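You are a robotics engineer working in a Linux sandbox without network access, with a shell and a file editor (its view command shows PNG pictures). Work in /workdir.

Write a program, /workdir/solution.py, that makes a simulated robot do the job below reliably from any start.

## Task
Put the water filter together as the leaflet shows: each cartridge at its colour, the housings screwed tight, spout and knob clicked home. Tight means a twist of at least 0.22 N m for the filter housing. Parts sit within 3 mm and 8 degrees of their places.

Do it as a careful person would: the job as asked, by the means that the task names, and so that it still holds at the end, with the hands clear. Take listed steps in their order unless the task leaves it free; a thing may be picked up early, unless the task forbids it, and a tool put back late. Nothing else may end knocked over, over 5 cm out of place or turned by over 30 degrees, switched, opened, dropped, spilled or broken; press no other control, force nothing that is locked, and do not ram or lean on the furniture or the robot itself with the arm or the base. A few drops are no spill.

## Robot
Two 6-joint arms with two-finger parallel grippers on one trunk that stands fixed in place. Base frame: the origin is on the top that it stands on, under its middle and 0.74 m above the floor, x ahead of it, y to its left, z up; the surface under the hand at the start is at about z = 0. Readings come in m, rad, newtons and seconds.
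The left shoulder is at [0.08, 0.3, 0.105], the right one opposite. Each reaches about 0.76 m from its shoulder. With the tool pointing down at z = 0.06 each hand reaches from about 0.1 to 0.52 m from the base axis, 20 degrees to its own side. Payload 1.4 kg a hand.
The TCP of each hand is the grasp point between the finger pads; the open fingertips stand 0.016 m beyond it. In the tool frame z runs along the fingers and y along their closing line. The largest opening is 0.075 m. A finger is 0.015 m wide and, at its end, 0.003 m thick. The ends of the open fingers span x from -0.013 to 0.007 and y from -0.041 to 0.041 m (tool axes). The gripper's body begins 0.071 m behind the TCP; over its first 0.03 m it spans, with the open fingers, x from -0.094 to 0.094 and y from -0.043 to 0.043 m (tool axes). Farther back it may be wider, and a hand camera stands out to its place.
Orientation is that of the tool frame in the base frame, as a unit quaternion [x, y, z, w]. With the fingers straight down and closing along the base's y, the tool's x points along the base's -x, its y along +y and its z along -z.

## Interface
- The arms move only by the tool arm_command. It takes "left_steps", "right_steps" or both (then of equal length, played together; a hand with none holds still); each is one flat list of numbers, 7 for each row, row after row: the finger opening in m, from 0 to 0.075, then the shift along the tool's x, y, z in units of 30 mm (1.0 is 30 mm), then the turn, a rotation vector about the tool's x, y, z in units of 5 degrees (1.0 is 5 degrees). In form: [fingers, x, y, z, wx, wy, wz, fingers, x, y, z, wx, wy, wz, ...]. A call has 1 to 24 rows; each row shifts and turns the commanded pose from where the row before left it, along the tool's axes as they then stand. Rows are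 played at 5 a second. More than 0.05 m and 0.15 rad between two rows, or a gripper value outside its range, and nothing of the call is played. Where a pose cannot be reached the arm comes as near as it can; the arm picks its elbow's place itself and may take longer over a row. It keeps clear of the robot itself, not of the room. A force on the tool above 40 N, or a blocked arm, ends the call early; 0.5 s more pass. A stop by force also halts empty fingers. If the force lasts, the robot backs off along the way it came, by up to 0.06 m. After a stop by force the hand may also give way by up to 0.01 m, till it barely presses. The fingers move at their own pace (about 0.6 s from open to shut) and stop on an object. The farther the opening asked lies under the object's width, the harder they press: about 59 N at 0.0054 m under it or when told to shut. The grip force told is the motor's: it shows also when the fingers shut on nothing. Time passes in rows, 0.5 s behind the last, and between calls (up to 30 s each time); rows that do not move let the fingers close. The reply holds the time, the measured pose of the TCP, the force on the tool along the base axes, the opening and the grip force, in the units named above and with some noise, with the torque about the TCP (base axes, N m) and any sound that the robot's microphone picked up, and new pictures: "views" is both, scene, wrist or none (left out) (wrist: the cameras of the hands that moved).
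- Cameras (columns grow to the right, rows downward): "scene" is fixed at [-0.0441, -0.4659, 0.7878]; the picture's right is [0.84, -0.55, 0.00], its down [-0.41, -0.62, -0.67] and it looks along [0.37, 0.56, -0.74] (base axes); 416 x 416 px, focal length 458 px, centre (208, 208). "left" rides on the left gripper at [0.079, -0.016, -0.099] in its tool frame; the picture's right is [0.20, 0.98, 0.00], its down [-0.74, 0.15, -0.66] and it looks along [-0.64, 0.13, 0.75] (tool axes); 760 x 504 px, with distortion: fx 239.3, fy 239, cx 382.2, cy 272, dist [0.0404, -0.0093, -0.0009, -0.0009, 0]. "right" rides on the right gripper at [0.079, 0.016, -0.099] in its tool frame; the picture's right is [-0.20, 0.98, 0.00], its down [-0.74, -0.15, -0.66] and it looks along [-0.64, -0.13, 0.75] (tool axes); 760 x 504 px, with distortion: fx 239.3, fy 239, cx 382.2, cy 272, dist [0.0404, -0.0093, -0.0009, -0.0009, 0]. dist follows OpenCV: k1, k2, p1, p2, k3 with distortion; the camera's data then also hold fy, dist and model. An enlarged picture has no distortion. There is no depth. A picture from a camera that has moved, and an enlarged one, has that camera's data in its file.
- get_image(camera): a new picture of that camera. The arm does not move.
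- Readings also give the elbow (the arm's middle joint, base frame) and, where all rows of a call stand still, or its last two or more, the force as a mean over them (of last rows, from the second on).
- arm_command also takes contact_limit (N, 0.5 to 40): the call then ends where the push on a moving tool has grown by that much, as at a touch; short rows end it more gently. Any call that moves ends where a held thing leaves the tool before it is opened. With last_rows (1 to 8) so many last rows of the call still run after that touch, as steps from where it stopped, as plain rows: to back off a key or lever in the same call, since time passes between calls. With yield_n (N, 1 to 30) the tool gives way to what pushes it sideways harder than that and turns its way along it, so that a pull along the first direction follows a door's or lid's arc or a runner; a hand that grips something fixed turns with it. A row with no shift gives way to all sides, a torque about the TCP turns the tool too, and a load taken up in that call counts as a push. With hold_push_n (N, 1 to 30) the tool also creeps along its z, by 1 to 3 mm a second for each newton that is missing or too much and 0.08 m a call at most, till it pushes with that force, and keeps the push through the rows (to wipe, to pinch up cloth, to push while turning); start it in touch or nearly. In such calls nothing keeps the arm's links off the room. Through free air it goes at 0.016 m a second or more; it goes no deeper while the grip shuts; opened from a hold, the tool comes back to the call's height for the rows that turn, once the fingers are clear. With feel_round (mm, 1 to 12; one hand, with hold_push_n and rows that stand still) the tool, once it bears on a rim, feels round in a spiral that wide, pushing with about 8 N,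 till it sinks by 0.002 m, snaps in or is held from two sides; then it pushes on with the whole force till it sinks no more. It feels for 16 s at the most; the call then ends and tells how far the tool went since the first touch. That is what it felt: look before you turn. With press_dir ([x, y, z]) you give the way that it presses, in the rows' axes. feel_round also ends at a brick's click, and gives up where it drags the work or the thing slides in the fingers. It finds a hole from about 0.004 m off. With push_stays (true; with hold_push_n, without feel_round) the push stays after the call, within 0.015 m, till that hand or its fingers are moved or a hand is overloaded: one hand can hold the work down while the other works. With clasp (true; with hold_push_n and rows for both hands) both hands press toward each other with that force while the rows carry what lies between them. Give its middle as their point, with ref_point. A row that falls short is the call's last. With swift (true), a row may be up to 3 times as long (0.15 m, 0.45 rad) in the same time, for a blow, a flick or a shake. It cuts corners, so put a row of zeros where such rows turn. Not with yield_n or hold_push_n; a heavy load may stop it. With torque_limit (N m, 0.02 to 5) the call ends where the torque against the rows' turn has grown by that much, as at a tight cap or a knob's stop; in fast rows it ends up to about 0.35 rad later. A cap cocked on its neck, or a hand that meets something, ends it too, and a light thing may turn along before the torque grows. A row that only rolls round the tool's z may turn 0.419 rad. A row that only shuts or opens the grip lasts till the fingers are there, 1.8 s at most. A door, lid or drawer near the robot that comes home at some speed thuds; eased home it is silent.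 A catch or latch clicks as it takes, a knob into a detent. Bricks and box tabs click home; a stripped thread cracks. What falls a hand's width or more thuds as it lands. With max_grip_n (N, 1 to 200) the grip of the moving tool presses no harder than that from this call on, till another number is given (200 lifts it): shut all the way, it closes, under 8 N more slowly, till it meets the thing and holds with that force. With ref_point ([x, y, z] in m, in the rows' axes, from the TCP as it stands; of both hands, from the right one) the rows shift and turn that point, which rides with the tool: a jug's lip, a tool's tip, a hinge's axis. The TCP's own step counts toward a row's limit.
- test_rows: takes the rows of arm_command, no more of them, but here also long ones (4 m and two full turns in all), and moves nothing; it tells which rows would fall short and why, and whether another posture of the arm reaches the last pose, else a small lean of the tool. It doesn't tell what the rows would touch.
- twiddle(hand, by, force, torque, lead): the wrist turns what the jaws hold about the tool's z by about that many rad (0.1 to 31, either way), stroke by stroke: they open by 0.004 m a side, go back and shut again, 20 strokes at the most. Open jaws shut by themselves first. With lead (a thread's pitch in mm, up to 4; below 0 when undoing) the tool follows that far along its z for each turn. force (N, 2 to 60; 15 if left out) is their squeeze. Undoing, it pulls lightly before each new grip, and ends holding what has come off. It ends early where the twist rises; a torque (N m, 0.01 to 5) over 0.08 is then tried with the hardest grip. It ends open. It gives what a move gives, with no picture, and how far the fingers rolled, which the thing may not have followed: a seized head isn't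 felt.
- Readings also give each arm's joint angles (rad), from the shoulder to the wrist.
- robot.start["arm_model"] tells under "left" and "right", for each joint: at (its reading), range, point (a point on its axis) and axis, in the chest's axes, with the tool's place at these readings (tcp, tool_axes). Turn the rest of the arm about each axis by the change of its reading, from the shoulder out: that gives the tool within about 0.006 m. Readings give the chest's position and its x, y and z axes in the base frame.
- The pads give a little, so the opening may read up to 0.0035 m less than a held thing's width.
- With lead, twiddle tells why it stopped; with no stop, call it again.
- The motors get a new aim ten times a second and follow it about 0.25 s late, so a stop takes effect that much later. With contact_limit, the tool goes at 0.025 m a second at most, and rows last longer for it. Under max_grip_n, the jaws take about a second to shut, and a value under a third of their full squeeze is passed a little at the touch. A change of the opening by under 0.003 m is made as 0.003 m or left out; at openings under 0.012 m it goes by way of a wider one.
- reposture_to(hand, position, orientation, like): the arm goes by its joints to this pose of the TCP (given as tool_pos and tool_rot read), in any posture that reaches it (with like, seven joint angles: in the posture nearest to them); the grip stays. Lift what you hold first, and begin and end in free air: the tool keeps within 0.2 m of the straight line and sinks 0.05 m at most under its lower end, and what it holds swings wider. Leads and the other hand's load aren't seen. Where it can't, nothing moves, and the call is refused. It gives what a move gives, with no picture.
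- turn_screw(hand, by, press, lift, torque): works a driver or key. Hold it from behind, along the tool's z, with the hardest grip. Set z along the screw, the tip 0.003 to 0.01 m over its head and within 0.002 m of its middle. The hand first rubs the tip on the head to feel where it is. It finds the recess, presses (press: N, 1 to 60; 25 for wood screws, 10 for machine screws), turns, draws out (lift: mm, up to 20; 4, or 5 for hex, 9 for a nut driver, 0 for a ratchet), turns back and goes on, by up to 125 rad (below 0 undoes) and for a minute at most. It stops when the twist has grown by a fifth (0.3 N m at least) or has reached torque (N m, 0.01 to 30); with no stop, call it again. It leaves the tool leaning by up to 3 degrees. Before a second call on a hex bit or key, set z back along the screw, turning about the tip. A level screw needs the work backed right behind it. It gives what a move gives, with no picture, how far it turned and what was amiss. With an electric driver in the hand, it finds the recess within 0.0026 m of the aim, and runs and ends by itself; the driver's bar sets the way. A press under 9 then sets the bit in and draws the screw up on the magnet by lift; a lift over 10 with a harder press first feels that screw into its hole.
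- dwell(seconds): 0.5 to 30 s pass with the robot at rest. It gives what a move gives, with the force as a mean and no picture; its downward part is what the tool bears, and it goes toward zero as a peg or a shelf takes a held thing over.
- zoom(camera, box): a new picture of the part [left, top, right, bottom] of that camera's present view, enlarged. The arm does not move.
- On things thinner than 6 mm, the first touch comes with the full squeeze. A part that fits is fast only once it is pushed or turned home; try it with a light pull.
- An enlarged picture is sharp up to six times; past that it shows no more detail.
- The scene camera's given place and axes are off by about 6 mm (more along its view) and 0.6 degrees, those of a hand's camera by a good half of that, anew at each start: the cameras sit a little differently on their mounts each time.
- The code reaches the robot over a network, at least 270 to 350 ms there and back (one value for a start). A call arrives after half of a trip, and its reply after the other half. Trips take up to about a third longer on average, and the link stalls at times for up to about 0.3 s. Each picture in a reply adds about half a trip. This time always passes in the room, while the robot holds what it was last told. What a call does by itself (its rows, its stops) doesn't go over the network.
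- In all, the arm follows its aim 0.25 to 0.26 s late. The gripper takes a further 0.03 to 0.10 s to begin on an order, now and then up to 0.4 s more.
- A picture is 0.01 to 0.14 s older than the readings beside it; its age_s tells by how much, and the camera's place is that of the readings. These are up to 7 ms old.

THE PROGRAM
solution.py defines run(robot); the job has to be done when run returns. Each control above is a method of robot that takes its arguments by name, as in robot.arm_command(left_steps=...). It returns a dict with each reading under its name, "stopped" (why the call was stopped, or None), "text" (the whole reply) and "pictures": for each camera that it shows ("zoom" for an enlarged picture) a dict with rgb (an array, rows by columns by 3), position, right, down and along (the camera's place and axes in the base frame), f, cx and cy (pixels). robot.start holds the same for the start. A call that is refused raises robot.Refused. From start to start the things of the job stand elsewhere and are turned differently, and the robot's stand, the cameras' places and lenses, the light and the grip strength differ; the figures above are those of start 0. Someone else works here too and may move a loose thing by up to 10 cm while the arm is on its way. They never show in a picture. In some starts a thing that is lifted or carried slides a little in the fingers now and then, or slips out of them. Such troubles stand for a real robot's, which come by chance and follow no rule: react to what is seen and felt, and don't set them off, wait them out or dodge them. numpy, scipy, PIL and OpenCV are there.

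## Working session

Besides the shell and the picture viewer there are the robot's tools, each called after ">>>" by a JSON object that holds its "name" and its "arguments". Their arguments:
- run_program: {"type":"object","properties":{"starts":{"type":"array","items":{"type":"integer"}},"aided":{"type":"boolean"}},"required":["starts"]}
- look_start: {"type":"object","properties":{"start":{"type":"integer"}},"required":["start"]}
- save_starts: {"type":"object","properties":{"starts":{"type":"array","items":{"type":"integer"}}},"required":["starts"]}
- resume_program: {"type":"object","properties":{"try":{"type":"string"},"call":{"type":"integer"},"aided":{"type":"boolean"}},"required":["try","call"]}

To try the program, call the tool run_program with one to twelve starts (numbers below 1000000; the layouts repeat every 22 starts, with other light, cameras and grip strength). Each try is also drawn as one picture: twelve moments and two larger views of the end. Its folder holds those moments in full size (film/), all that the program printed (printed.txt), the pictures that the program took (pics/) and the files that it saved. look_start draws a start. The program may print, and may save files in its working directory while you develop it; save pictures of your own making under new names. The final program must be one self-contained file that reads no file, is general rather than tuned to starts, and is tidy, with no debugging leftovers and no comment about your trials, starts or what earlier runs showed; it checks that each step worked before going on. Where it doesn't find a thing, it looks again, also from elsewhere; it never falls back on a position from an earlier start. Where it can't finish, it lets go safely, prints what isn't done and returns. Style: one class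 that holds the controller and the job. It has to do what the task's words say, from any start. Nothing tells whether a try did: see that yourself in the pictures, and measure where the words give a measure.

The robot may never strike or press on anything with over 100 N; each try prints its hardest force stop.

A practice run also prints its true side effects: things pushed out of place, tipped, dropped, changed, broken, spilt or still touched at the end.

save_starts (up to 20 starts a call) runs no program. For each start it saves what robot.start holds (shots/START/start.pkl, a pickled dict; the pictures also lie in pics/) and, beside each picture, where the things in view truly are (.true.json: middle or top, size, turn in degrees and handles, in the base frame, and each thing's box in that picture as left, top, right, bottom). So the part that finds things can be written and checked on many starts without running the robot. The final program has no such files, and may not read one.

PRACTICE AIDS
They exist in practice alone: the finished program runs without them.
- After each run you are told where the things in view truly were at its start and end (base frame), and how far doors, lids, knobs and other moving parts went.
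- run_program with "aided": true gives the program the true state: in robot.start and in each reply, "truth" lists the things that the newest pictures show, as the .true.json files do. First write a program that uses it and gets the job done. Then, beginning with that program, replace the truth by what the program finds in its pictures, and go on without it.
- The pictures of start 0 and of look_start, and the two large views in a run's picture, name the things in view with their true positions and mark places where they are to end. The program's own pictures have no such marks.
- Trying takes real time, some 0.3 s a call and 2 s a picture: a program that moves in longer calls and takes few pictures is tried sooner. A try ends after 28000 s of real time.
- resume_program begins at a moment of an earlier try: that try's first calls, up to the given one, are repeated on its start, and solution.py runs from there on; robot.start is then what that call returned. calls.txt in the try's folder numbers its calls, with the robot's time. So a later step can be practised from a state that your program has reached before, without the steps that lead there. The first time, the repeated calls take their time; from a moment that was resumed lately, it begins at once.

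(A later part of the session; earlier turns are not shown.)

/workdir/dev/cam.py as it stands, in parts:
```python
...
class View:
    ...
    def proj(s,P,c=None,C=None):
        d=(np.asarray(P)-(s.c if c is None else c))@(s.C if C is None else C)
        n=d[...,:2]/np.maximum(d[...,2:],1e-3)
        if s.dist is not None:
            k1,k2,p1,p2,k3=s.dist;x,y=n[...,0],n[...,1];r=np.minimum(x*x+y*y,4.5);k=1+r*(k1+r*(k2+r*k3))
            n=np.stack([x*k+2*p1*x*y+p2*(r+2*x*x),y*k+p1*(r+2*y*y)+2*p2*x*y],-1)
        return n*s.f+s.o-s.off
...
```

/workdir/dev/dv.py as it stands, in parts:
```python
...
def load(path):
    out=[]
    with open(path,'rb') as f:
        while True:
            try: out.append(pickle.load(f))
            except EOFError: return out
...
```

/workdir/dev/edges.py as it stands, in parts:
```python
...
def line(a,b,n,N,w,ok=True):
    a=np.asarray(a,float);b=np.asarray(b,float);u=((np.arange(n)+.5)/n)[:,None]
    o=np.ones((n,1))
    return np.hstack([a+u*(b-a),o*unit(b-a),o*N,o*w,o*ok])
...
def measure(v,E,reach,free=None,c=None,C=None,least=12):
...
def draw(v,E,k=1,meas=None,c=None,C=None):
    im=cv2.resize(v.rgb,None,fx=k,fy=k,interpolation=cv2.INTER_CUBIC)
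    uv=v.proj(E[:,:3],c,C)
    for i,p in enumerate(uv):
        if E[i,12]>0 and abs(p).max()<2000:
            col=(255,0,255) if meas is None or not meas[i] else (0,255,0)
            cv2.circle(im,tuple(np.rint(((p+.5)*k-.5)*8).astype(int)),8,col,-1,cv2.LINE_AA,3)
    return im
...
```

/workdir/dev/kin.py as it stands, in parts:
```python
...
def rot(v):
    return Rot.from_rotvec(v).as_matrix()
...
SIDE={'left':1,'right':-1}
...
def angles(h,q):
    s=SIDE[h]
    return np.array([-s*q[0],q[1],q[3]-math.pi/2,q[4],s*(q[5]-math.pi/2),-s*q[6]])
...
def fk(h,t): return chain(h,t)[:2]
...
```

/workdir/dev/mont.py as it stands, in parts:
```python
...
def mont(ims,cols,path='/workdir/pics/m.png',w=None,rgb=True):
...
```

View /workdir/start0/pics/000_scene.png

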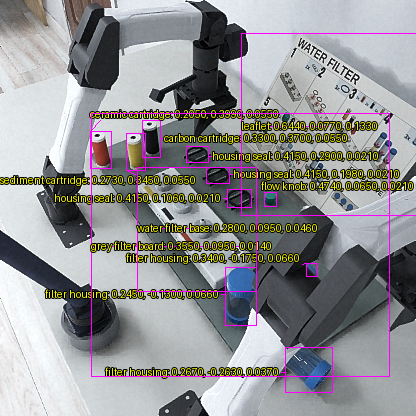

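```bash
cd /workdir; cat dev/t3.py; echo ------; cat dev/t5.py; echo -----; cat dev/t2.py; cat shots/0/pics/*scene*.true.json | head -c 3000; ls shots/0 shots/0/pics
```

```text
from dv import *;from edges import *
import sys
V,g=pickle.load(open(sys.argv[1],'rb'))
groups=sorted({(o['run'],o['h']) for o in V})
def torque(h,t):
    p,R,P,A=chain(h,t)
    cs=[(1,(P[1]+P[2])/2,1.4),(2,(P[2]+P[3])/2,1.0),(3,(P[3]+P[4])/2,0.45),(4,P[4]+0.02*R[:,2],0.4),(5,P[4]+0.075*R[:,2]+0.005*R[:,0],0.7)]
    return np.array([sum(A[j]@np.cross(c-P[j],-9.81*m*Z) for k,c,m in cs if k>=j) for j in range(6)])
for gr in groups:
    S=[o for o in V if (o['run'],o['h'])==gr];h=gr[1]
    T=[angles(h,o['r'][h+'_joint angles']) for o in S]
    Ms=[fk(h,t)[1].T@o['C0'] for t,o in zip(T,S)];M=Rot.from_matrix(Ms).mean().as_matrix()
    m=np.mean([fk(h,t)[1].T@(o['c0']-fk(h,t)[0]) for t,o in zip(T,S)],0)
    T=[ik(h,o['c0']-o['C0']@M.T@m,o['C0']@M.T)[0] for o in S]
    tau=np.array([torque(h,t) for t in T])
    # information matrices
    Ls=[]
    for o in S:
        v=o['v'];E=station(g,v.c-o['b']);E[:,:3]+=o['b'];q,n,seen,ok=measure(v,E,2,o['free'])
        f=lambda c=None,C=None:np.sum((v.proj(E[seen,:3],c,C)-q[seen])*n[seen],1)
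        r=f();J=np.array([(f(v.c+1e-5*e)-r)/1e-5 for e in np.eye(3)]+[(f(None,rot(1e-5*e)@v.C)-r)/1e-5 for e in np.eye(3)]).T
        cov=np.linalg.inv(J.T@J)*1.0+np.diag([3e-4]*3+[1.5e-3]*3)**2
        Ls.append(np.linalg.cholesky(np.linalg.inv(cov)).T)
    def res(x,use,raw=False):
        x=x*use;out=[]
        for o,t,ta,L in zip(S,T,tau,Ls):
            p,R=fk(h,t+x[:6]+x[12:18]*ta+x[18:24]*np.tanh(ta/0.05)+x[30:36]*(t-np.mean(T,0)))
            c=p+R@(m+x[6:9]);C=R@rot(x[9:12])@M
            s0=np.array([0.06,0.3*SIDE[h],0.06]);c=s0+rot(x[27:30])@(c-s0)+x[24:27];C=rot(x[27:30])@C
            e=np.r_[o['v'].c-c,Rot.from_matrix(o['v'].C@C.T).as_rotvec()]
            out.append(e if raw else L@e)
        return np.array(out) if raw else np.r_[np.ravel(out),x/sig]
    sig=np.r_[[0.03]*6,[0.003]*3,[0.006]*3,[0.02]*6,[0.01]*6,[0.003]*3,[0.01]*3,[0.02]*6]
    print(gr,len(S),m)
    for name,idx in (('off+mount',range(12)),('+flex',range(18)),('+lash',range(24)),('+base',[*range(18),*range(24,30)]),('+gain',[*range(18),*range(30,36)]),('all',range(36))):
        use=np.zeros(36);use[list(idx)]=1
        r=least_squares(lambda x:np.r_[res(x,use),x*(1-use)],np.zeros(36),x_scale=sig);e=res(r.x,use,True)
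        print('  %-10s chi %.2f'%(name,np.sqrt(np.mean(r.fun[:6*len(S)]**2))),(e[:,:3].std(0)*1000).round(1),np.degrees(e[:,3:].std(0)).round(2))
        if name in('+lash','all'): print('      ',(r.x*1000).round(0).astype(int).reshape(6,6).tolist())
------
from dv import *;from edges import *
import sys
exec(open('t3.py').read().split('for gr in groups')[0])
def build(gr):
    S=[o for o in V if (o['run'],o['h'])==gr];h=gr[1]
    T=[angles(h,o['r'][h+'_joint angles']) for o in S]
    Ms=[fk(h,t)[1].T@o['C0'] for t,o in zip(T,S)];M=Rot.from_matrix(Ms).mean().as_matrix()
    m=np.mean([fk(h,t)[1].T@(o['c0']-fk(h,t)[0]) for t,o in zip(T,S)],0)
    rows=[]
    for i,(o,t) in enumerate(zip(S,T)):
        v=o['v'];E=station(g,v.c-o['b']);E[:,:3]+=o['b'];q,n,seen,ok=measure(v,E,2,o['free'])
        f=lambda c=None,C=None:np.sum((v.proj(E[seen,:3],c,C)-q[seen])*n[seen],1)
        r=f();J=np.array([(f(v.c+1e-5*e)-r)/1e-5 for e in np.eye(3)]+[(f(None,rot(1e-5*e)@v.C)-r)/1e-5 for e in np.eye(3)]).T
        cov=np.linalg.inv(J.T@J)*1.0+np.diag([3e-4]*3+[1.5e-3]*3)**2
        L=np.linalg.cholesky(np.linalg.inv(cov)).T
        p,R,P,A=chain(h,t);c=o['c0']
        y=np.r_[v.c-c,Rot.from_matrix(v.C@o['C0'].T).as_rotvec()]
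        tw=lambda a,pt:np.r_[np.cross(a,c-pt),a]
        Jq=np.array([tw(a,pt) for a,pt in zip(A,P)]).T;ta=torque(h,t);s0=np.array([0.06,0.3*SIDE[h],0.0])
        F={'off':(Jq,0.03),'mount':(np.array([np.r_[e,0,0,0]*.5 for e in R.T]+[np.r_[0,0,0,e] for e in R.T]).T,0.006),
           'flex':(Jq*ta,0.02),'lash':(Jq*np.tanh(ta/0.05),0.01),'dir':(Jq*np.sign(t-T[i-1]),0.01),'gain':(Jq*(t-np.mean(T,0)),0.02),
           'bpos':(np.eye(6)[:,:3],0.005),'brot':(np.array([tw(e,s0) for e in (X,Y)]).T,0.01),
           'len':(np.array([np.r_[unit(P[k+1]-P[k]),0,0,0] for k in range(4)]).T,0.003),
           'bend':(np.array([tw(A[1],s0),tw(A[1],s0)*ta[1]/5,tw(np.cross(A[1],Z),s0)]).T,0.01),
           'twist':(np.array([tw(e,P[k]) for k in (2,3) for e in (Z,np.cross(A[1],Z))]).T,0.01),
           'sin1':(np.hstack([Jq*np.sin(t),Jq*np.cos(t)]),0.02),'sin2':(np.hstack([Jq*np.sin(2*t),Jq*np.cos(2*t)]),0.01)}
        rows.append((y,L,F,t,np.sign(t-T[i-1]),ta))
    return rows
def fit(rows,names):
    A=np.array([np.hstack([F[n][0]*F[n][1] for n in names]) for y,L,F,*_ in rows]);y=np.array([r[0] for r in rows]);L=np.array([r[1] for r in rows])
    WA=L@A;Wy=(L@y[...,None])[...,0];H=np.einsum('nik,nil->kl',WA,WA)+np.eye(A.shape[2]);B=np.einsum('nik,ni->k',WA,Wy)
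    x=np.linalg.solve(H,B)
    loo=np.array([y[i]-A[i]@np.linalg.solve(H-WA[i].T@WA[i],B-WA[i].T@Wy[i]) for i in range(len(y))])
    sc=np.concatenate([[rows[0][2][n][1]]*rows[0][2][n][0].shape[1] for n in names])
    return x*sc,loo,np.sqrt(np.mean((L@loo[...,None])**2))
if __name__=='__main__':
    D={gr:build(gr) for gr in groups}
    names=['off','mount']
    for k in range(6):
        sc={n:[fit(D[gr],names+[n])[2] for gr in groups] for n in D[groups[0]][0][2] if n not in names}
        best=min(sc,key=lambda n:np.mean(sc[n]));names.append(best);print(best,np.round(sc[best],2),{n:round(float(np.mean(x)),2) for n,x in sc.items()})
    for gr in groups:
        x,loo,chi=fit(D[gr],names);print(gr,(loo[:,:3].std(0)*1000).round(1),np.degrees(loo[:,3:].std(0)).round(2))
        i=0
        for n in names:
            k=D[gr][0][2][n][0].shape[1];print('  ',n,(x[i:i+k]*1000).round().astype(int).tolist(),end='');i+=k
        print()
    for gr in groups[3:4]:
        x,loo,chi=fit(D[gr],['off','mount','bpos','brot'])
        for r,e in zip(D[gr],loo): print(''.join('%6.2f'%x for x in r[3]),''.join('+' if x>0 else '-' for x in r[4]),''.join('%6.1f'%x for x in e*1000))
-----
from dv import *;from mont import *;from edges import *
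V=[o for o in pickle.load(open('views.pkl','rb')) if o['frac']>0.55]
g=dict(G0)
keys=list(g)
groups=sorted({(o['run'],o['h']) for o in V})
I={k:np.zeros(4) for k in groups}
import sys
FREE=len(sys.argv)>1
def setintr(v,x):
    v.f=np.array([239.3,239.0])*(1+x[0]);v.o=np.array([382.2,272.0])+x[1:3]*100;v.dist=[0.0404+x[3],-0.0093,-0.0009,-0.0009,0]
for it,reach in enumerate((5,4,3,2,2,2,2)):
    n_g=len(keys)+4*len(groups);H=np.zeros((n_g,n_g));B=np.zeros(n_g);st=[];allr=[]
    for o in V:
        v=o['v'];b=o['b'];gi=groups.index((o['run'],o['h']));x0=I[groups[gi]];setintr(v,x0)
        E=station(g,v.c-b);E[:,:3]+=b
        q,n,seen,ok=measure(v,E,reach,o['free']);del v.img
        f=lambda P,c=None,C=None:np.sum((v.proj(P[seen,:3],c,C)-q[seen])*n[seen],1)
        r=f(E);Jc=np.array([(f(E,v.c+1e-5*e)-r)/1e-5 for e in np.eye(3)]+[(f(E,None,rot(1e-5*e)@v.C)-r)/1e-5 for e in np.eye(3)]).T
        Jg=np.zeros((len(r),n_g))
        for j,k in enumerate(keys):
            E2=station({**g,k:g[k]+1e-5},v.c-b);E2[:,:3]+=b;Jg[:,j]=(f(E2)-r)/1e-5
        if FREE:
          for j in range(4):
            setintr(v,x0+1e-5*np.eye(4)[j]);Jg[:,len(keys)+4*gi+j]=(f(E)-r)/1e-5
        setintr(v,x0)
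        w=1/(1+(r/(reach/4))**2);A=np.linalg.inv(Jc.T@(w[:,None]*Jc)+np.eye(6)*100);W=Jc.T@(w[:,None]*Jg)
        H+=Jg.T@(w[:,None]*Jg)-W.T@A@W;B+=Jg.T@(w*r)-W.T@A@(Jc.T@(w*r));st.append((A,W,Jc.T@(w*r)));allr.append(r)
    dg=-np.linalg.solve(H+np.eye(n_g)*100,B)
    for j,k in enumerate(keys): g[k]+=dg[j]
    for j,k in enumerate(groups): I[k]+=dg[len(keys)+4*j:][:4]
    for o,(A,W,bc) in zip(V,st):
        d=-A@(bc+W@dg);o['v'].c=o['v'].c+d[:3];o['v'].C=rot(d[3:])@o['v'].C
    print(it,np.median(abs(np.concatenate(allr)))*1.48,{k:round(float(x)*1000,2) for k,x in g.items()})
for k in I: print(k,I[k])
pickle.dump((V,g),open('views2.pkl' if FREE else 'views1.pkl','wb'))
{"time_s": 0.0, "things": [{"name": "housing seal", "centre": [0.415, 0.29, 0.021], "size": [0.056, 0.056, 0.004], "yaw": -90.0, "tilt": 0, "foot_top_z": [0.019, 0.023], "box": [186, 146, 208, 162]}, {"name": "sediment cartridge", "centre": [0.273, 0.345, 0.055], "size": [0.036, 0.036, 0.09], "yaw": -5.0, "tilt": 0, "foot_top_z": [0.01, 0.1], "box": [126, 133, 145, 170]}, {"name": "housing seal", "centre": [0.415, 0.198, 0.021], "size": [0.056, 0.056, 0.004], "yaw": -90.0, "tilt": 0, "foot_top_z": [0.019, 0.023], "box": [206, 167, 229, 183]}, {"name": "carbon cartridge", "centre": [0.33, 0.37, 0.055], "size": [0.036, 0.036, 0.09], "yaw": -90.0, "tilt": 0, "foot_top_z": [0.01, 0.1], "box": [142, 120, 160, 157]}, {"name": "housing seal", "centre": [0.415, 0.106, 0.021], "size": [0.056, 0.056, 0.004], "yaw": -90.0, "tilt": 0, "foot_top_z": [0.019, 0.023], "box": [227, 189, 251, 207]}, {"name": "ceramic cartridge", "centre": [0.205, 0.399, 0.055], "size": [0.036, 0.036, 0.09], "yaw": 167.0, "tilt": 0, "foot_top_z": [0.01, 0.1], "box": [90, 131, 111, 168]}, {"name": "filter housing", "centre": [0.245, -0.13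, 0.066], "size": [0.054, 0.054, 0.112], "yaw": -90.0, "tilt": 0, "foot_top_z": [0.01, 0.122], "box": [225, 267, 256, 325]}, {"name": "filter housing", "centre": [0.267, -0.263, 0.037], "size": [0.054, 0.054, 0.112], "yaw": -166.0, "tilt": 89, "foot_top_z": [0.004, 0.069], "box": [285, 347, 332, 392]}, {"name": "filter housing", "centre": [0.34, -0.175, 0.066], "size": [0.054, 0.054, 0.112], "yaw": -90.0, "tilt": 0, "foot_top_z": [0.01, 0.122], "box": [306, 263, 317, 276]}, {"name": "filter spout", "centre": [0.43, -0.098, 0.087], "size": [0.076, 0.018, 0.153], "yaw": -90.0, "tilt": 4, "foot_top_z": [0.008, 0.166]}, {"name": "flow knob", "centre": [0.474, 0.065, 0.021], "size": [0.026, 0.026, 0.022], "yaw": 41.0, "tilt": 0, "foot_top_z": [0.01, 0.032], "box": [264, 192, 276, 206]}, {"name": "grey filter board", "centre": [0.355, 0.095, 0.014], "size": [0.72, 0.33, 0.028], "yaw": -90.0, "tilt": 0, "foot_top_z": [0.0, 0.028], "box": [91, 113, 389, 376]}, {"name": "water filter base", "centre": [0.28, 0.095, 0.046], "size": [0.33, 0.1, 0.071], "yaw": -90.0, "tilt": 0, "foot_top_z": [0.01, 0.081], "box": [137, 167, 256, 291]}, {"name": "leaflet", "centre": [0.644, 0.077, 0.133], "size": [0.42, 0.193, 0.265], "yaw": -92.0, "tilt": 0, "foot_top_z": [0.0, 0.265], "box": [241, 33, 416, 215]}]}shots/0:
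pics
start.pkl

shots/0/pics:
000_left.json
000_left.png
000_left.true.json
000_right.json
000_right.png
000_right.true.json
000_scene.json
000_scene.png
000_scene.true.json
```

```bash
cd /workdir/dev; cat > v0.py <<'E'
from dv import *;from mont import *
L=load('../runs/005_start8/log.pkl')
ims=[(i,k,p['rgb']) for i,(n,a,r) in enumerate(L) for k,p in r.get('pictures',{}).items()]
print([(i,k) for i,k,_ in ims])
w=[x[2] for x in ims if x[1] in('left','right')]
mont([w[i] for i in (0,1,4,10,28,34)],2)
for i,(n,a,r) in enumerate(L[:4]): print(n,r.get('text','')[:1200])
E
python v0.py; cat t1.py
```

```text
[(0, 'scene'), (0, 'right'), (0, 'left'), (2, 'scene'), (2, 'right'), (2, 'left'), (3, 'zoom'), (4, 'zoom'), (5, 'zoom'), (6, 'left'), (7, 'left'), (8, 'left'), (9, 'left'), (10, 'left'), (11, 'left'), (12, 'left'), (13, 'left'), (14, 'left'), (15, 'left'), (16, 'left'), (17, 'left'), (18, 'left'), (19, 'left'), (20, 'left'), (21, 'left'), (22, 'left'), (23, 'left'), (24, 'left'), (27, 'right'), (28, 'right'), (29, 'right'), (30, 'right'), (31, 'right'), (32, 'right'), (33, 'right'), (34, 'right'), (35, 'right'), (36, 'right'), (37, 'right'), (38, 'right'), (39, 'right'), (40, 'right'), (41, 'right'), (42, 'right'), (43, 'right'), (44, 'right'), (45, 'right'), (46, 'right'), (47, 'right'), (48, 'right')]
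start time: 0.0
left_tool_pos: [0.3973, 0.2959, 0.1211]
left_tool_rot: [0.0, 1.0, -0.004, -0.002]
left_force: [0.6, 0.6, -0.5]
left_ft_torque: [0.0, -0.01, 0.0]
left_opening: 0.075
left_finger_force: 0.1
left_joint angles: [0.007, 0.431, 0.0, 1.314, 1.4, 1.564, 0.009]
left_elbow: [0.1902, 0.2989, 0.345]
right_tool_pos: [0.397, -0.2954, 0.1242]
right_tool_rot: [0.0, 1.0, 0.003, -0.008]
right_force: [0.2, 0.1, 0.3]
right_ft_torque: [0.02, -0.02, -0.01]
right_opening: 0.075
right_finger_force: 0.0
right_joint angles: [0.009, 0.443, 0.0, 1.286, 1.428, 1.564, 0.009]
right_elbow: [0.1928, -0.2991, 0.3429]
chest position: [-0.0, 0.0, 0.105]
chest axes: [[1.0, 0.0, 0.0], [0.0, 1.0, 0.0], [0.0, 0.0, 1.0]]
arm_command time: 1.9
left_tool_pos: [0.4032, 0.2957, 0.2157]
left_tool_rot: [0.001, 0.981, -0.006, 0.192]
left_force: [2.7, 0.1, 1.6]
left_mean force: [2.34, -0.08, 1.9]
left_ft_torque: [-0.02, 0.05, -0.01]
left_opening: 0.075
left_finger_force: 0.0
left_joint angles: [0.007, 0.143, 0.0, 1.309, 1.304, 1.562, 0.007]
left_elbow: [0.117, 0.2999, 0.3658]
right_tool_pos: [0.3997, -0.2957, 0.2167]
right_tool_rot: [-0.001, 0.984, 0.004, 0.179]
right_force: [1.3, 0.6, -0.3]
right_mean force: [1.9, 0.3, 0.38]
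right_ft_torque: [0.04, 0.04, -0.03]
right_opening: 0.075
right_finger_force: 0.0
right_joint angles: [0.009, 0.157, 0.0, 1.285, 1.34, 1.566, 0.009]
right_elbow: [0.121, -0.299, 0.366]
left joints allow a turn about the tool's z of: [2.094, -2.094]
right joints allow a turn about the tool's z of: [2.094, -2.094]
chest position: [-0.0, 0.0, 0.105]
chest axes: [[1.0, 0.0, 0.0], [0.0, 1.0, 0.0], [0.0, 0.0, 1.0]]
arm_command time: 4.4
left_tool_pos: [0.2973, 0.4632, 0.2471]
left_tool_rot: [-0.284, 0.916, 0.081, 0.27]
left_force: [1.2, -0.1, 1.2]
left_mean force: [1.59, 0.35, 1.23]
left_ft_torque: [0.0, 0.02, -0.02]
left_opening: 0.075
left_finger_force: 0.0
left_joint angles: [-0.606, -0.201, 0.0, 1.566, 1.206, 1.562, -0.003]
left_elbow: [0.033, 0.2809, 0.364]
right_tool_pos: [0.2995, -0.4619, 0.2487]
right_tool_rot: [0.284, 0.915, -0.079, 0.276]
right_force: [1.8, -1.0, 2.9]
right_mean force: [2.18, -1.3, 3.34]
right_ft_torque: [0.05, 0.05, 0.02]
right_opening: 0.075
right_finger_force: 0.0
right_joint angles: [-0.602, -0.204, 0.0, 1.564, 1.197, 1.559, 0.003]
right_elbow: [0.0329, -0.281, 0.364]
left joints allow a turn about the tool's z of: [2.094, -2.094]
right joints allow a turn about the tool's z of: [2.094, -2.094]
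chest position: [-0.0, 0.0, 0.105]
chest axes: [[1.0, 0.0, 0.0], [0.0, 1.0, 0.0], [0.0, 0.0, 1.0]]
zoom 4.95 times; it has an f, cx and cy of its own
from dv import *;from mont import *;from edges import *
import sys
out=[];ims=[]
for run in sys.argv[1:]:
    L=load(f'../runs/{run}/log.pkl')
    b=np.array([t for t in L[0][2]['truth'] if t['name']=='water filter base'][0]['centre'])*[1,1,0]
    for h in SIDE:
        R=[r for n,k,r in L if h in r.get('pictures',{})]
        mx=np.percentile([r['pictures'][h]['rgb'].mean(2) for r in R],85,axis=0)
        free=cv2.dilate((mx<95).astype(np.uint8),np.ones((9,9)))==0
        free[:200]=True
        for r in R:
            v=View(r['pictures'][h]);c0,C0=v.c,v.C
            d=unit(b-c0)@C0
            if d[2]<0.45 or d[1]>0.15: continue
            v.C=coarse(v,b,free)
            E,good,ok,rms=fit_cam(v,b,free)
            print(run,h,good.sum(),ok.sum(),round(rms,2),((v.c-c0)*1000).round(1),Rot.from_matrix(v.C@C0.T).as_rotvec(degrees=True).round(2))
            ims.append(draw(v,E,1,good));del v.img
            out.append(dict(run=run,h=h,v=v,b=b,free=free,c0=c0,C0=C0,r={k:x for k,x in r.items() if k!='pictures'},frac=good.sum()/ok.sum()))
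pickle.dump(out,open('views.pkl','wb'))
mont(ims[2:40:7],2)
```

View /workdir/pics/m.png

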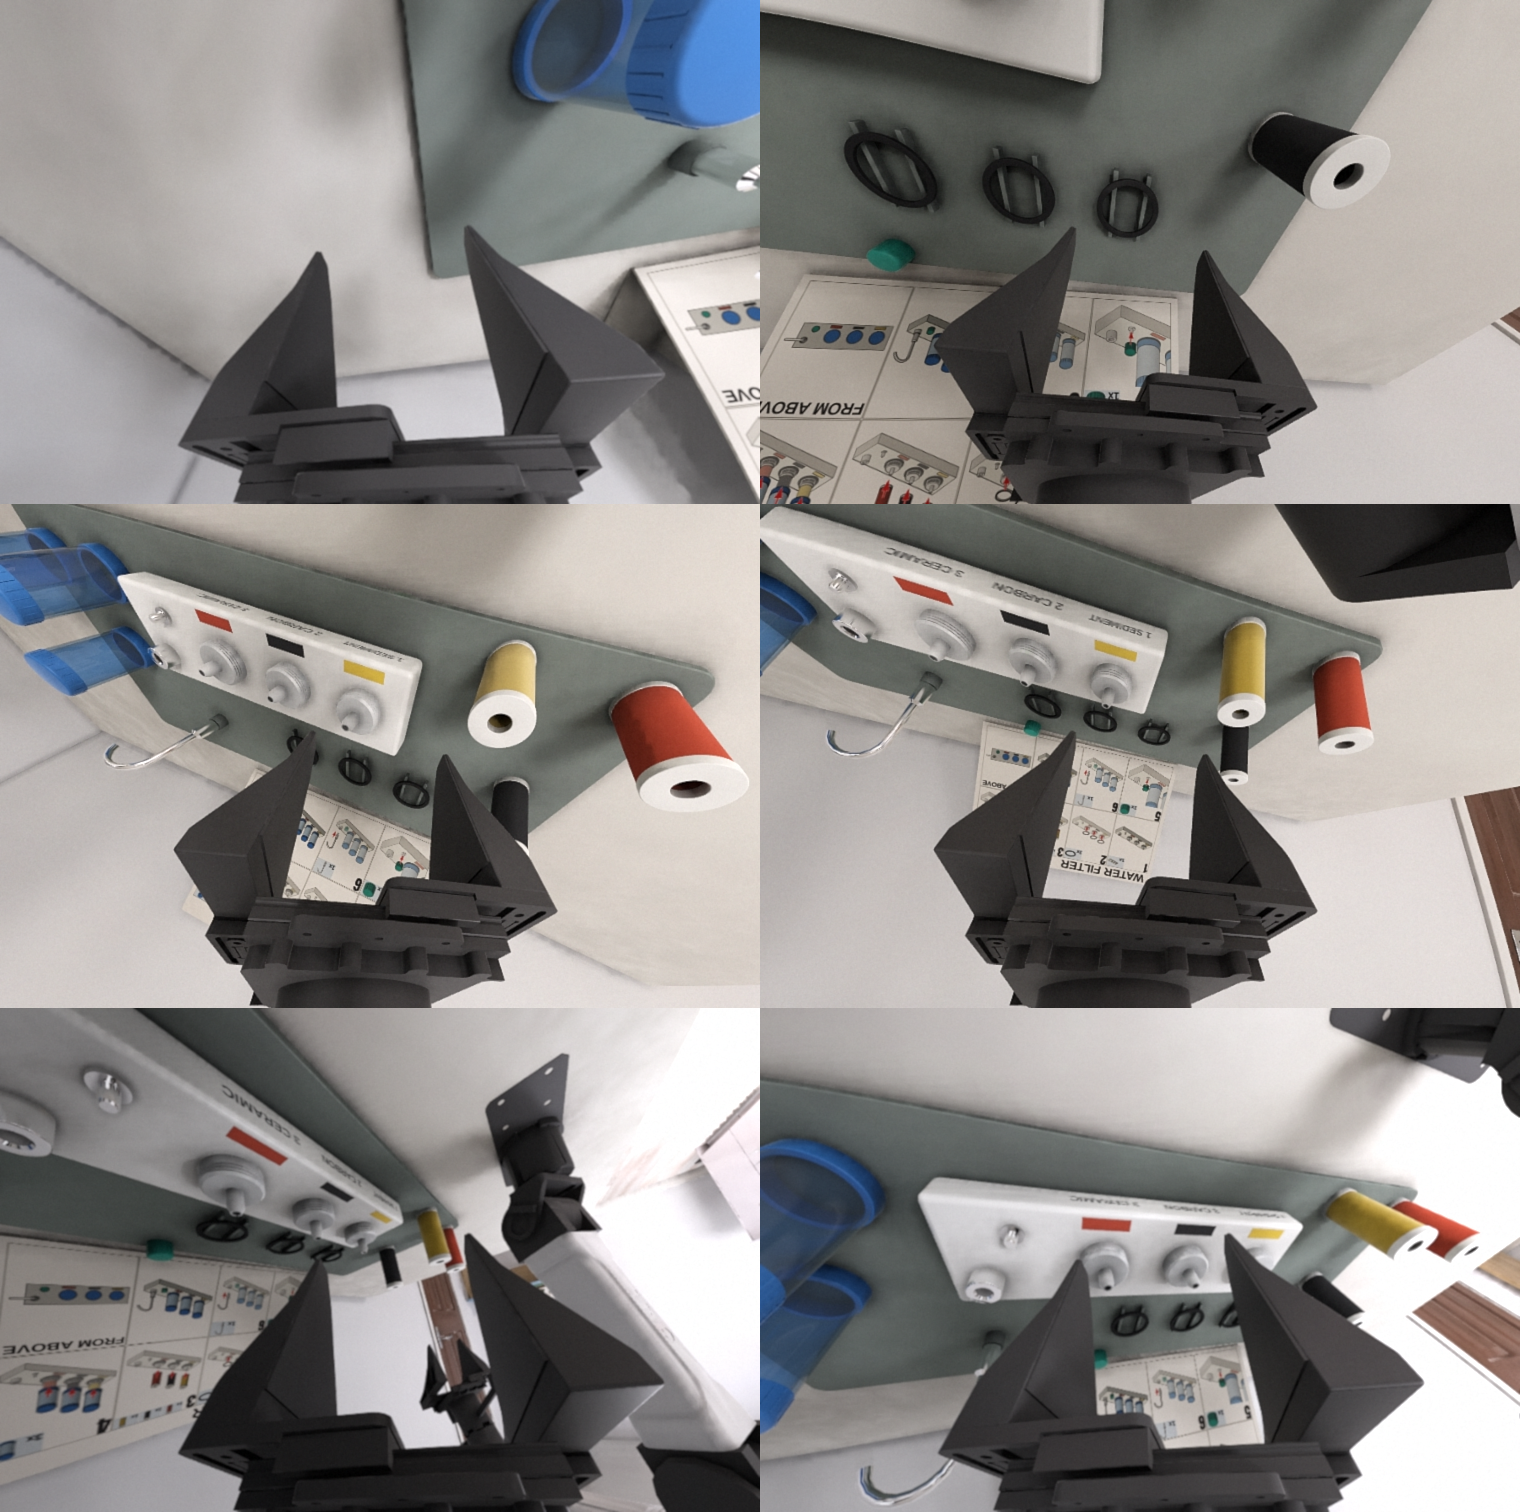

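```bash
cd /workdir/dev; cat > f0.py <<'E'
from dv import *;from mont import *
L=load('../runs/006_start8/log.pkl')
for i,(n,a,r) in enumerate(L):
    if r.get('pictures'): print(i,n,{k:v for k,v in a.items() if 'steps' not in k},list(r['pictures']),r.get('left_opening'),r.get('right_opening'))
z=[r['pictures']['zoom'] for n,a,r in L if n=='zoom'][0];print({k:v for k,v in z.items() if k!='rgb'})
z=L[0][2]['pictures']['left'];print({k:v for k,v in z.items() if k!='rgb'})
ims=[]
for run in ('8','1','7'):
    L=load(f'../runs/005_start{run}/log.pkl')
    for h in SIDE:
        R=[r['pictures'][h]['rgb'] for n,k,r in L if h in r.get('pictures',{})][2:10]
        ims.append(np.mean(R,0).astype(np.uint8)[190:420,180:600])
mont(ims,2,w=630)
E
python f0.py
```

```text
0 start {} ['scene', 'right', 'left'] 0.075 0.075
2 arm_command {'views': 'wrist'} ['right', 'left'] 0.075 0.075
3 arm_command {'views': 'wrist'} ['right', 'left'] 0.06 0.06
4 zoom {'camera': 'left', 'box': [230, 190, 530, 390]} ['zoom'] None None
5 zoom {'camera': 'right', 'box': [230, 190, 530, 390]} ['zoom'] None None
6 arm_command {'views': 'wrist'} ['right', 'left'] 0.045 0.045
7 zoom {'camera': 'left', 'box': [230, 190, 530, 390]} ['zoom'] None None
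8 zoom {'camera': 'right', 'box': [230, 190, 530, 390]} ['zoom'] None None
9 arm_command {'views': 'wrist'} ['right', 'left'] 0.03 0.03
10 zoom {'camera': 'left', 'box': [230, 190, 530, 390]} ['zoom'] None None
11 zoom {'camera': 'right', 'box': [230, 190, 530, 390]} ['zoom'] None None
12 arm_command {'views': 'wrist'} ['right', 'left'] 0.015 0.015
13 zoom {'camera': 'left', 'box': [230, 190, 530, 390]} ['zoom'] None None
14 zoom {'camera': 'right', 'box': [230, 190, 530, 390]} ['zoom'] None None
15 arm_command {'views': 'wrist'} ['right', 'left'] 0.0 0.0
16 zoom {'camera': 'left', 'box': [230, 190, 530, 390]} ['zoom'] None None
17 zoom {'camera': 'right', 'box': [230, 190, 530, 390]} ['zoom'] None None
18 arm_command {'views': 'wrist'} ['right', 'left'] 0.075 0.075
19 zoom {'camera': 'left', 'box': [230, 190, 530, 390]} ['zoom'] None None
20 zoom {'camera': 'right', 'box': [230, 190, 530, 390]} ['zoom'] None None
24 zoom {'camera': 'right', 'box': [180, 60, 580, 325]} ['zoom'] None None
26 zoom {'camera': 'right', 'box': [180, 60, 580, 325]} ['zoom'] None None
29 zoom {'camera': 'right', 'box': [180, 60, 580, 325]} ['zoom'] None None
31 zoom {'camera': 'right', 'box': [180, 60, 580, 325]} ['zoom'] None None
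33 zoom {'camera': 'right', 'box': [180, 60, 580, 325]} ['zoom'] None None
35 zoom {'camera': 'right', 'box': [180, 60, 580, 325]} ['zoom'] None None
{'position': array([0.1787, 0.4556, 0.2655]), 'right': array([-0.9313,  0.3601, -0.0545]), 'down': array([0.1855, 0.5976, 0.7801]), 'along': array([ 0.3134,  0.7163, -0.6234]), 'f': 607.0, 'cx': 384.7, 'cy': 207.1, 'age_s': 0.039}
{'position': array([0.3186, 0.2805, 0.2204]), 'right': array([-0.2032,  0.9791, -0.0054]), 'down': array([0.7404, 0.1573, 0.6535]), 'along': array([ 0.6407,  0.1288, -0.7569]), 'f': 239.3, 'cx': 382.2, 'cy': 272.0, 'fy': 239.0, 'dist': array([ 0.0404, -0.0093, -0.0009, -0.0009,  0.    ]), 'model': 'radial', 'age_s': 0.039}
```

View /workdir/pics/m.png

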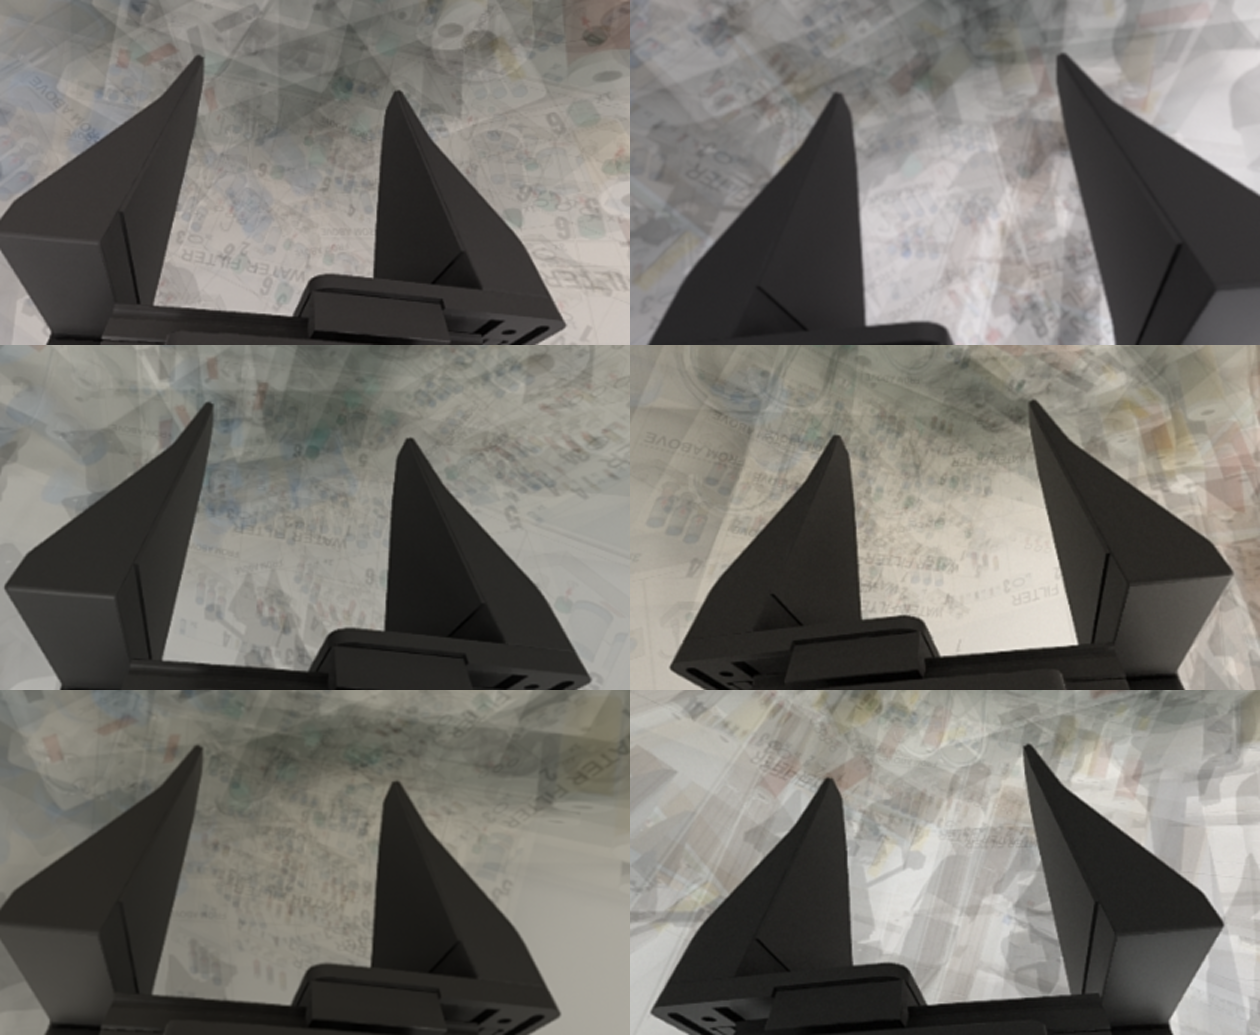

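```bash
cd /workdir/dev; cat > f1.py <<'E'
from dv import *;from mont import *;from edges import *
def mount(r,h):
    v=View(r['pictures'][h]);p,R=fk(h,angles(h,r[h+'_joint angles']));return R.T@(v.c-p),R.T@v.C
S=[pickle.load(open(f'../shots/{i}/start.pkl','rb')) for i in range(20)]
for h in SIDE:
    M=[mount(r,h) for r in S];print(h,np.mean([m[0] for m in M],0),np.std([m[0] for m in M],0),np.std([m[1] for m in M],0).max())
    print(np.std([[r['pictures'][h][k] for k in('f','cx','cy')] for r in S],0))
M0={h:(np.mean([mount(r,h)[0] for r in S],0),Rot.from_matrix([mount(r,h)[1] for r in S]).mean().as_matrix()) for h in SIDE}
print(M0)
D=[]
def add(key,h,pic,rgb,o):
    v=View({**pic,'rgb':rgb});v.c,v.C=M0[h];D.append((key,h,v,o))
for run in (8,1,7):
    L=load(f'../runs/005_start{run}/log.pkl')
    for h in SIDE:
        R=[r['pictures'][h] for n,k,r in L if h in r.get('pictures',{})]
        add((run,h),h,R[0],np.mean([p['rgb'] for p in R],0).astype(np.uint8),0.075)
L=load('../runs/006_start8/log.pkl')
for i in (3,6,9):
    for h in SIDE: add((8,h),h,L[i][2]['pictures'][h],L[i][2]['pictures'][h]['rgb'],L[i][2][h+'_opening'])
for i,r in enumerate(S):
    for h in SIDE: add((i,h),h,r['pictures'][h],r['pictures'][h]['rgb'],0.075)
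keys=sorted({d[0] for d in D});X_={k:np.zeros(6) for k in keys}
# vertices (x,y beyond opening/2,z), mm
G=np.array([[7,3,16],[7,6.2,0],[7,8,-10],[7,11.7,-20],[7,16,-30],[7,20,-40],[7,27,-58], [-2,0,16],[-8.7,0.2,8],[-20,0.6,-4],[-32,1,-20],[-50,1.5,-36],[7,0.3,16]],float)
SEG=[(0,1,6,Y),(1,2,4,Y),(2,3,4,Y),(3,4,4,Y),(4,5,4,Y),(5,6,6,Y),(7,8,3,-Y),(8,9,4,-Y),(9,10,4,-Y),(10,11,4,-Y),(12,0,1,Z)]
def model(G,o):
    out=[]
    for s in (1,-1):
        m=np.array([1,s,1.]);P=(G/1000+[0,o/2,0])*m
        out+=[line(P[a],P[b],n,N*m,DARK) for a,b,n,N in SEG]
    return np.vstack(out)
def cam(h,x): return M0[h][0]+M0[h][1]@x[:3],M0[h][1]@rot(x[3:])
sig=np.array([.004,.004,.008,.006,.006,.006]);G0_=G.copy();sG=np.full(G.shape,2.);sG[:7,0]=0.2;sG[12,0]=.2;sG[7:12,1]=0.5;sG[[0,12],2]=0.2
# coarse start
for key,h,v,o in D:
    if X_[key].any(): continue
    E=model(G,o);im=cv2.GaussianBlur(v.rgb.astype(np.float32).mean(2),(0,0),1);best=(-1e9,)
    gr=np.array(np.meshgrid(np.arange(-12,13,1.5),np.arange(-12,13,1.5),np.arange(-20,21,2))).reshape(3,-1).T/1000
    c=M0[h][0]+gr@M0[h][1].T
    val=[]
    for s in (1,-1):
        m=v.proj((E[:,:3]+s*0.0015*E[:,6:9])[None],c[:,None]).astype(np.float32);val.append(cv2.remap(im,m[...,0],m[...,1],cv2.INTER_LINEAR))
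    sc=np.clip((val[0]-val[1])/(val[0]+20),-.3,.3).sum(1);X_[key][:3]=gr[sc.argmax()]+1e-9
for it,reach in enumerate((5,4,4,3,3,2,2,2,2)):
    nG=G.size;H=np.diag(1/sG.ravel()**2);B=(G-G0_).ravel()/sG.ravel()**2;st={};allr=[]
    for key in keys:
        Js,Jg,rs=[],[],[];x=X_[key]
        for k,h,v,o in D:
            if k!=key: continue
            E=model(G,o);q,n,seen,ok=measure(v,E,reach,None,*cam(h,x),least=8)
            f=lambda E,x:np.sum((v.proj(E[seen,:3],*cam(h,x))-q[seen])*n[seen],1)
            r=f(E,x);rs.append(r);Js.append(np.array([(f(E,x+1e-5*e)-r)/1e-5 for e in np.eye(6)]).T)
            Jg.append(np.array([(f(model(G+1e-2*e.reshape(G.shape),o),x)-r)/1e-2 for e in np.eye(nG)]).T)
        r=np.concatenate(rs);Jc=np.vstack(Js);Jg=np.vstack(Jg);w=1/(1+(r/(reach/4))**2)/0.5**2
        A=np.linalg.inv(Jc.T@(w[:,None]*Jc)+np.diag(1/sig**2));W=Jc.T@(w[:,None]*Jg);bc=Jc.T@(w*r)+x/sig**2
        H+=Jg.T@(w[:,None]*Jg)-W.T@A@W;B+=Jg.T@(w*r)-W.T@A@bc;st[key]=(A,W,bc,np.median(abs(r))*1.48);allr.append(r)
    dg=-np.linalg.solve(H,B);G+=dg.reshape(G.shape)
    for key,(A,W,bc,_) in st.items(): X_[key]=X_[key]-A@(bc+W@dg)
    print(it,np.median(abs(np.concatenate(allr)))*1.48)
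print(G.round(1).tolist());A=np.array(list(X_.values()))*1000;print(A.mean(0),A.std(0),abs(A).max(0))
for k in keys:
    if k[0] in (8,1,7): print(k,(X_[k]*1000).round(1),(M0[k[1]][1]@X_[k][:3]*1000).round(1),round(st[k][3],2))
print([round(s[3],2) for s in st.values()])
mont([draw(v,model(G,o),3,None,*cam(h,X_[k]))[600:1300,560:1800] for k,h,v,o in (D[0],D[1],D[10],D[11])],2,w=760)
E
python f1.py
```

```text
left [ 0.0791 -0.0163 -0.0989] [0.0003 0.0004 0.0002] 0.0015222357806626158
[0. 0. 0.]
right [ 0.079   0.0163 -0.099 ] [0.0006 0.0006 0.0002] 0.0012276803300998822
[0. 0. 0.]
{'left': (array([ 0.0791, -0.0163, -0.0989]), array([[ 0.2033, -0.7386, -0.6427],
       [ 0.9791,  0.1531,  0.1337],
       [-0.0004, -0.6565,  0.7543]])), 'right': (array([ 0.079 ,  0.0163, -0.099 ]), array([[-0.2032, -0.7386, -0.6427],
       [ 0.9791, -0.1534, -0.1332],
       [-0.0002, -0.6564,  0.7544]]))}
0 1.4736603955078638
1 0.15625761948825648
2 0.11625545692131374
3 0.09285538494661334
4 0.07900475011118714
5 0.08232251417757004
6 0.08681355826007252
7 0.090971991205878
8 0.08926806392683558
[[6.9, 2.8, 15.9], [6.9, 5.7, -0.1], [7.1, 7.5, -11.0], [7.3, 10.8, -19.6], [7.3, 15.4, -30.5], [7.4, 21.1, -44.2], [6.2, 25.0, -51.2], [-3.2, 0.2, 17.1], [-10.5, 0.2, 9.2], [-18.0, 0.2, 0.7], [-34.2, 1.3, -17.7], [-49.9, 2.3, -35.4], [6.9, 0.2, 15.9]]
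[-0.0848 -0.472  -1.0025  0.1609 -1.1854 -0.2279] [2.5284 1.54   4.1027 2.9779 2.424  3.6077] [ 6.0654  3.1198 11.7725  6.8576  5.6882  9.2194]
(1, 'left') [-2.7 -1.5 -1.9  0.9 -1.6 -1. ] [ 1.8 -3.1 -0.4] 0.08
(1, 'right') [-0.6 -0.3 -5.   0.8  2.   4.2] [ 3.6  0.1 -3.6] 0.07
(7, 'left') [ 1.9 -0.5 -4.4  1.5 -0.2 -2.6] [ 3.6  1.2 -2.9] 0.07
(7, 'right') [ 2.8 -0.7 -3.5 -4.9 -3.1 -7.1] [ 2.2  3.3 -2.1] 0.09
(8, 'left') [ 1.6 -0.3 -3.8  2.2 -2.2 -1.3] [ 3.   1.  -2.7] 0.08
(8, 'right') [-5.5 -2.1 11.8  6.8  2.5 -1.8] [-4.9 -6.6 10.3] 0.1
[np.float64(0.11), np.float64(0.12), np.float64(0.08), np.float64(0.07), np.float64(0.12), np.float64(0.07), np.float64(0.11), np.float64(0.08), np.float64(0.11), np.float64(0.1), np.float64(0.12), np.float64(0.08), np.float64(0.07), np.float64(0.07), np.float64(0.07), np.float64(0.09), np.float64(0.08), np.float64(0.1), np.float64(0.09), np.float64(0.07), np.float64(0.09), np.float64(0.08), np.float64(0.1), np.float64(0.07), np.float64(0.1), np.float64(0.12), np.float64(0.09), np.float64(0.09), np.float64(0.08), np.float64(0.06), np.float64(0.1), np.float64(0.1), np.float64(0.09), np.float64(0.07), np.float64(0.1), np.float64(0.12), np.float64(0.13), np.float64(0.08), np.float64(0.1), np.float64(0.08)]
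```

View /workdir/pics/m.png

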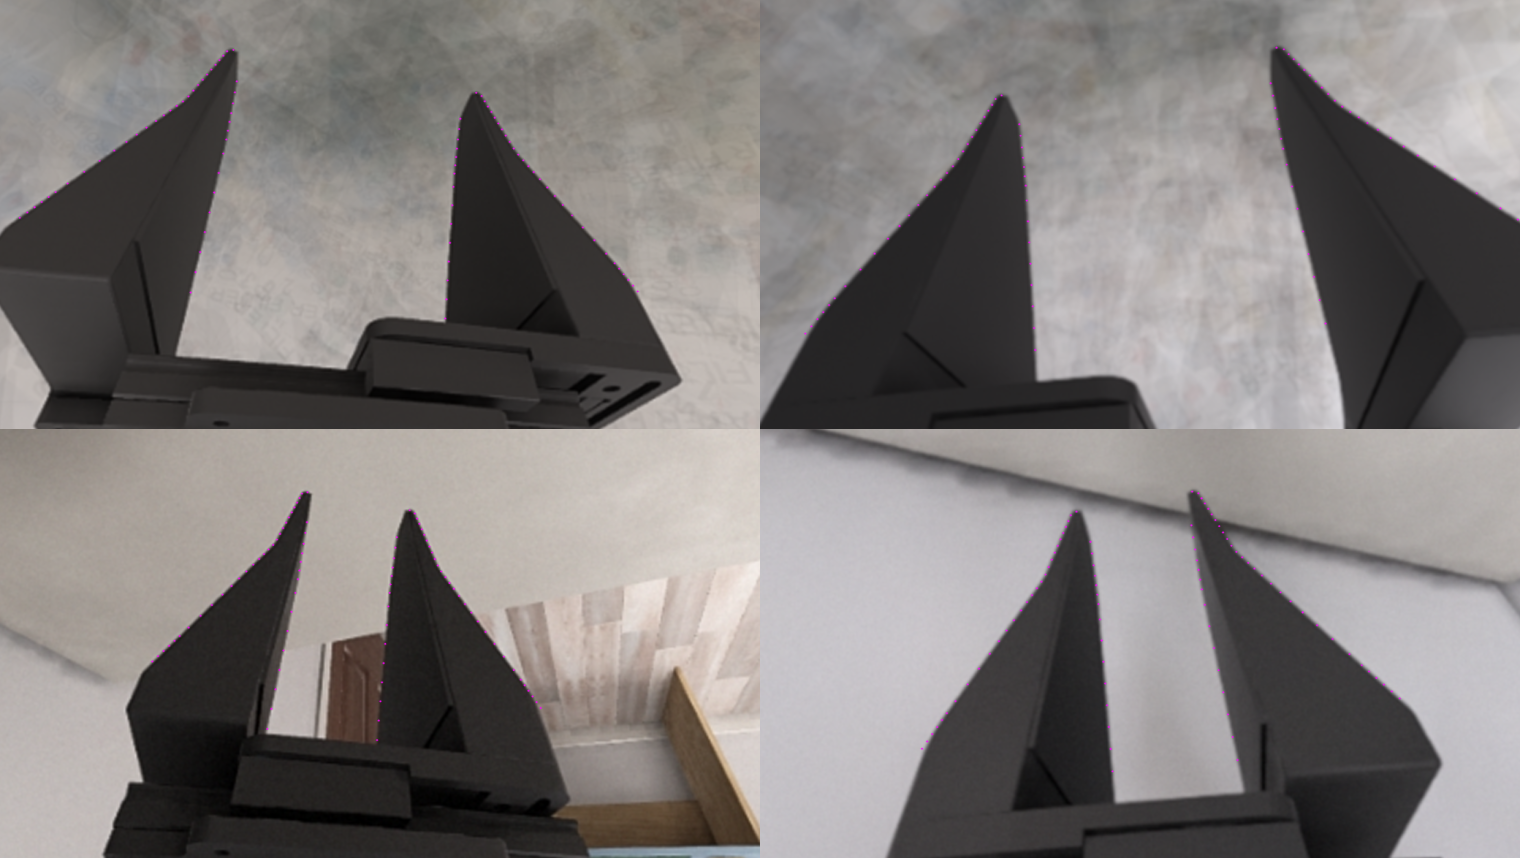

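```bash
cd /workdir/dev; cat > v1.py <<'E'
from dv import *;import json
for i in range(20):
    r=pickle.load(open(f'../shots/{i}/start.pkl','rb'))
    T={}
    for c in ('scene','left','right'):
        for t in json.load(open(f'../shots/{i}/pics/000_{c}.true.json'))['things']: T[(t['name'],tuple(t['centre']))]=t
    g=lambda n:[t for k,t in T.items() if k[0]==n]
    b=np.array(g('water filter base')[0]['centre']);l=g('leaflet')[0];k=g('flow knob');p=r['pictures']['scene']
    print(i,b[:2],'leaf',np.round(np.array(l['centre'])-b,3)[:2],l['yaw'],'knob',[np.round(np.array(x['centre'])-b,3)[:2] for x in k],'cam',np.round(p['position'],2),round(p['f']),np.round(r['left_tool_pos'],2),np.round(r['right_tool_pos'],2))
L=load('../runs/006_start8/log.pkl')
print(L[3][2]['pictures']['left']['along'],L[4][2]['pictures']['zoom']['along'])
print(L[0][2].keys())
E
python v1.py
```

```text
0 [0.28  0.095] leaf [ 0.364 -0.018] -92.0 knob [array([ 0.194, -0.03 ])] cam [-0.04 -0.47  0.79] 458 [0.4  0.3  0.12] [ 0.4  -0.3   0.12]
1 [0.28  0.045] leaf [0.359 0.002] -92.0 knob [array([ 0.193, -0.146])] cam [-0.05 -0.37  0.89] 478 [0.4  0.3  0.12] [ 0.4  -0.3   0.12]
2 [0.23  0.095] leaf [ 0.362 -0.02 ] -92.0 knob [array([ 0.201, -0.094])] cam [-0.23 -0.43  0.76] 502 [0.4  0.3  0.12] [ 0.4  -0.3   0.12]
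3 [0.28  0.095] leaf [ 0.358 -0.016] -90.0 knob [array([ 0.171, -0.119])] cam [-0.15 -0.32  0.86] 476 [0.4  0.3  0.12] [ 0.4  -0.3   0.12]
4 [0.28  0.145] leaf [ 0.364 -0.039] -87.0 knob [array([ 0.1  , -0.071])] cam [-0.11 -0.5   0.73] 444 [0.4  0.29 0.12] [ 0.4  -0.3   0.12]
5 [0.23  0.195] leaf [0.36  0.021] -89.0 knob [array([ 0.215, -0.127])] cam [-0.24  1.22  0.66] 572 [0.4  0.3  0.12] [ 0.4  -0.3   0.12]
6 [0.28  0.045] leaf [ 0.363 -0.003] -89.0 knob [array([ 0.134, -0.054])] cam [-0.24 -0.51  1.17] 572 [0.4  0.3  0.12] [ 0.39 -0.3   0.13]Traceback (most recent call last):
  File "/workdir/dev/v1.py", line 8, in <module>
    b=np.array(g('water filter base')[0]['centre']);l=g('leaflet')[0];k=g('flow knob');p=r['pictures']['scene']
                                                      ~~~~~~~~~~~~^^^
IndexError: list index out of range
```

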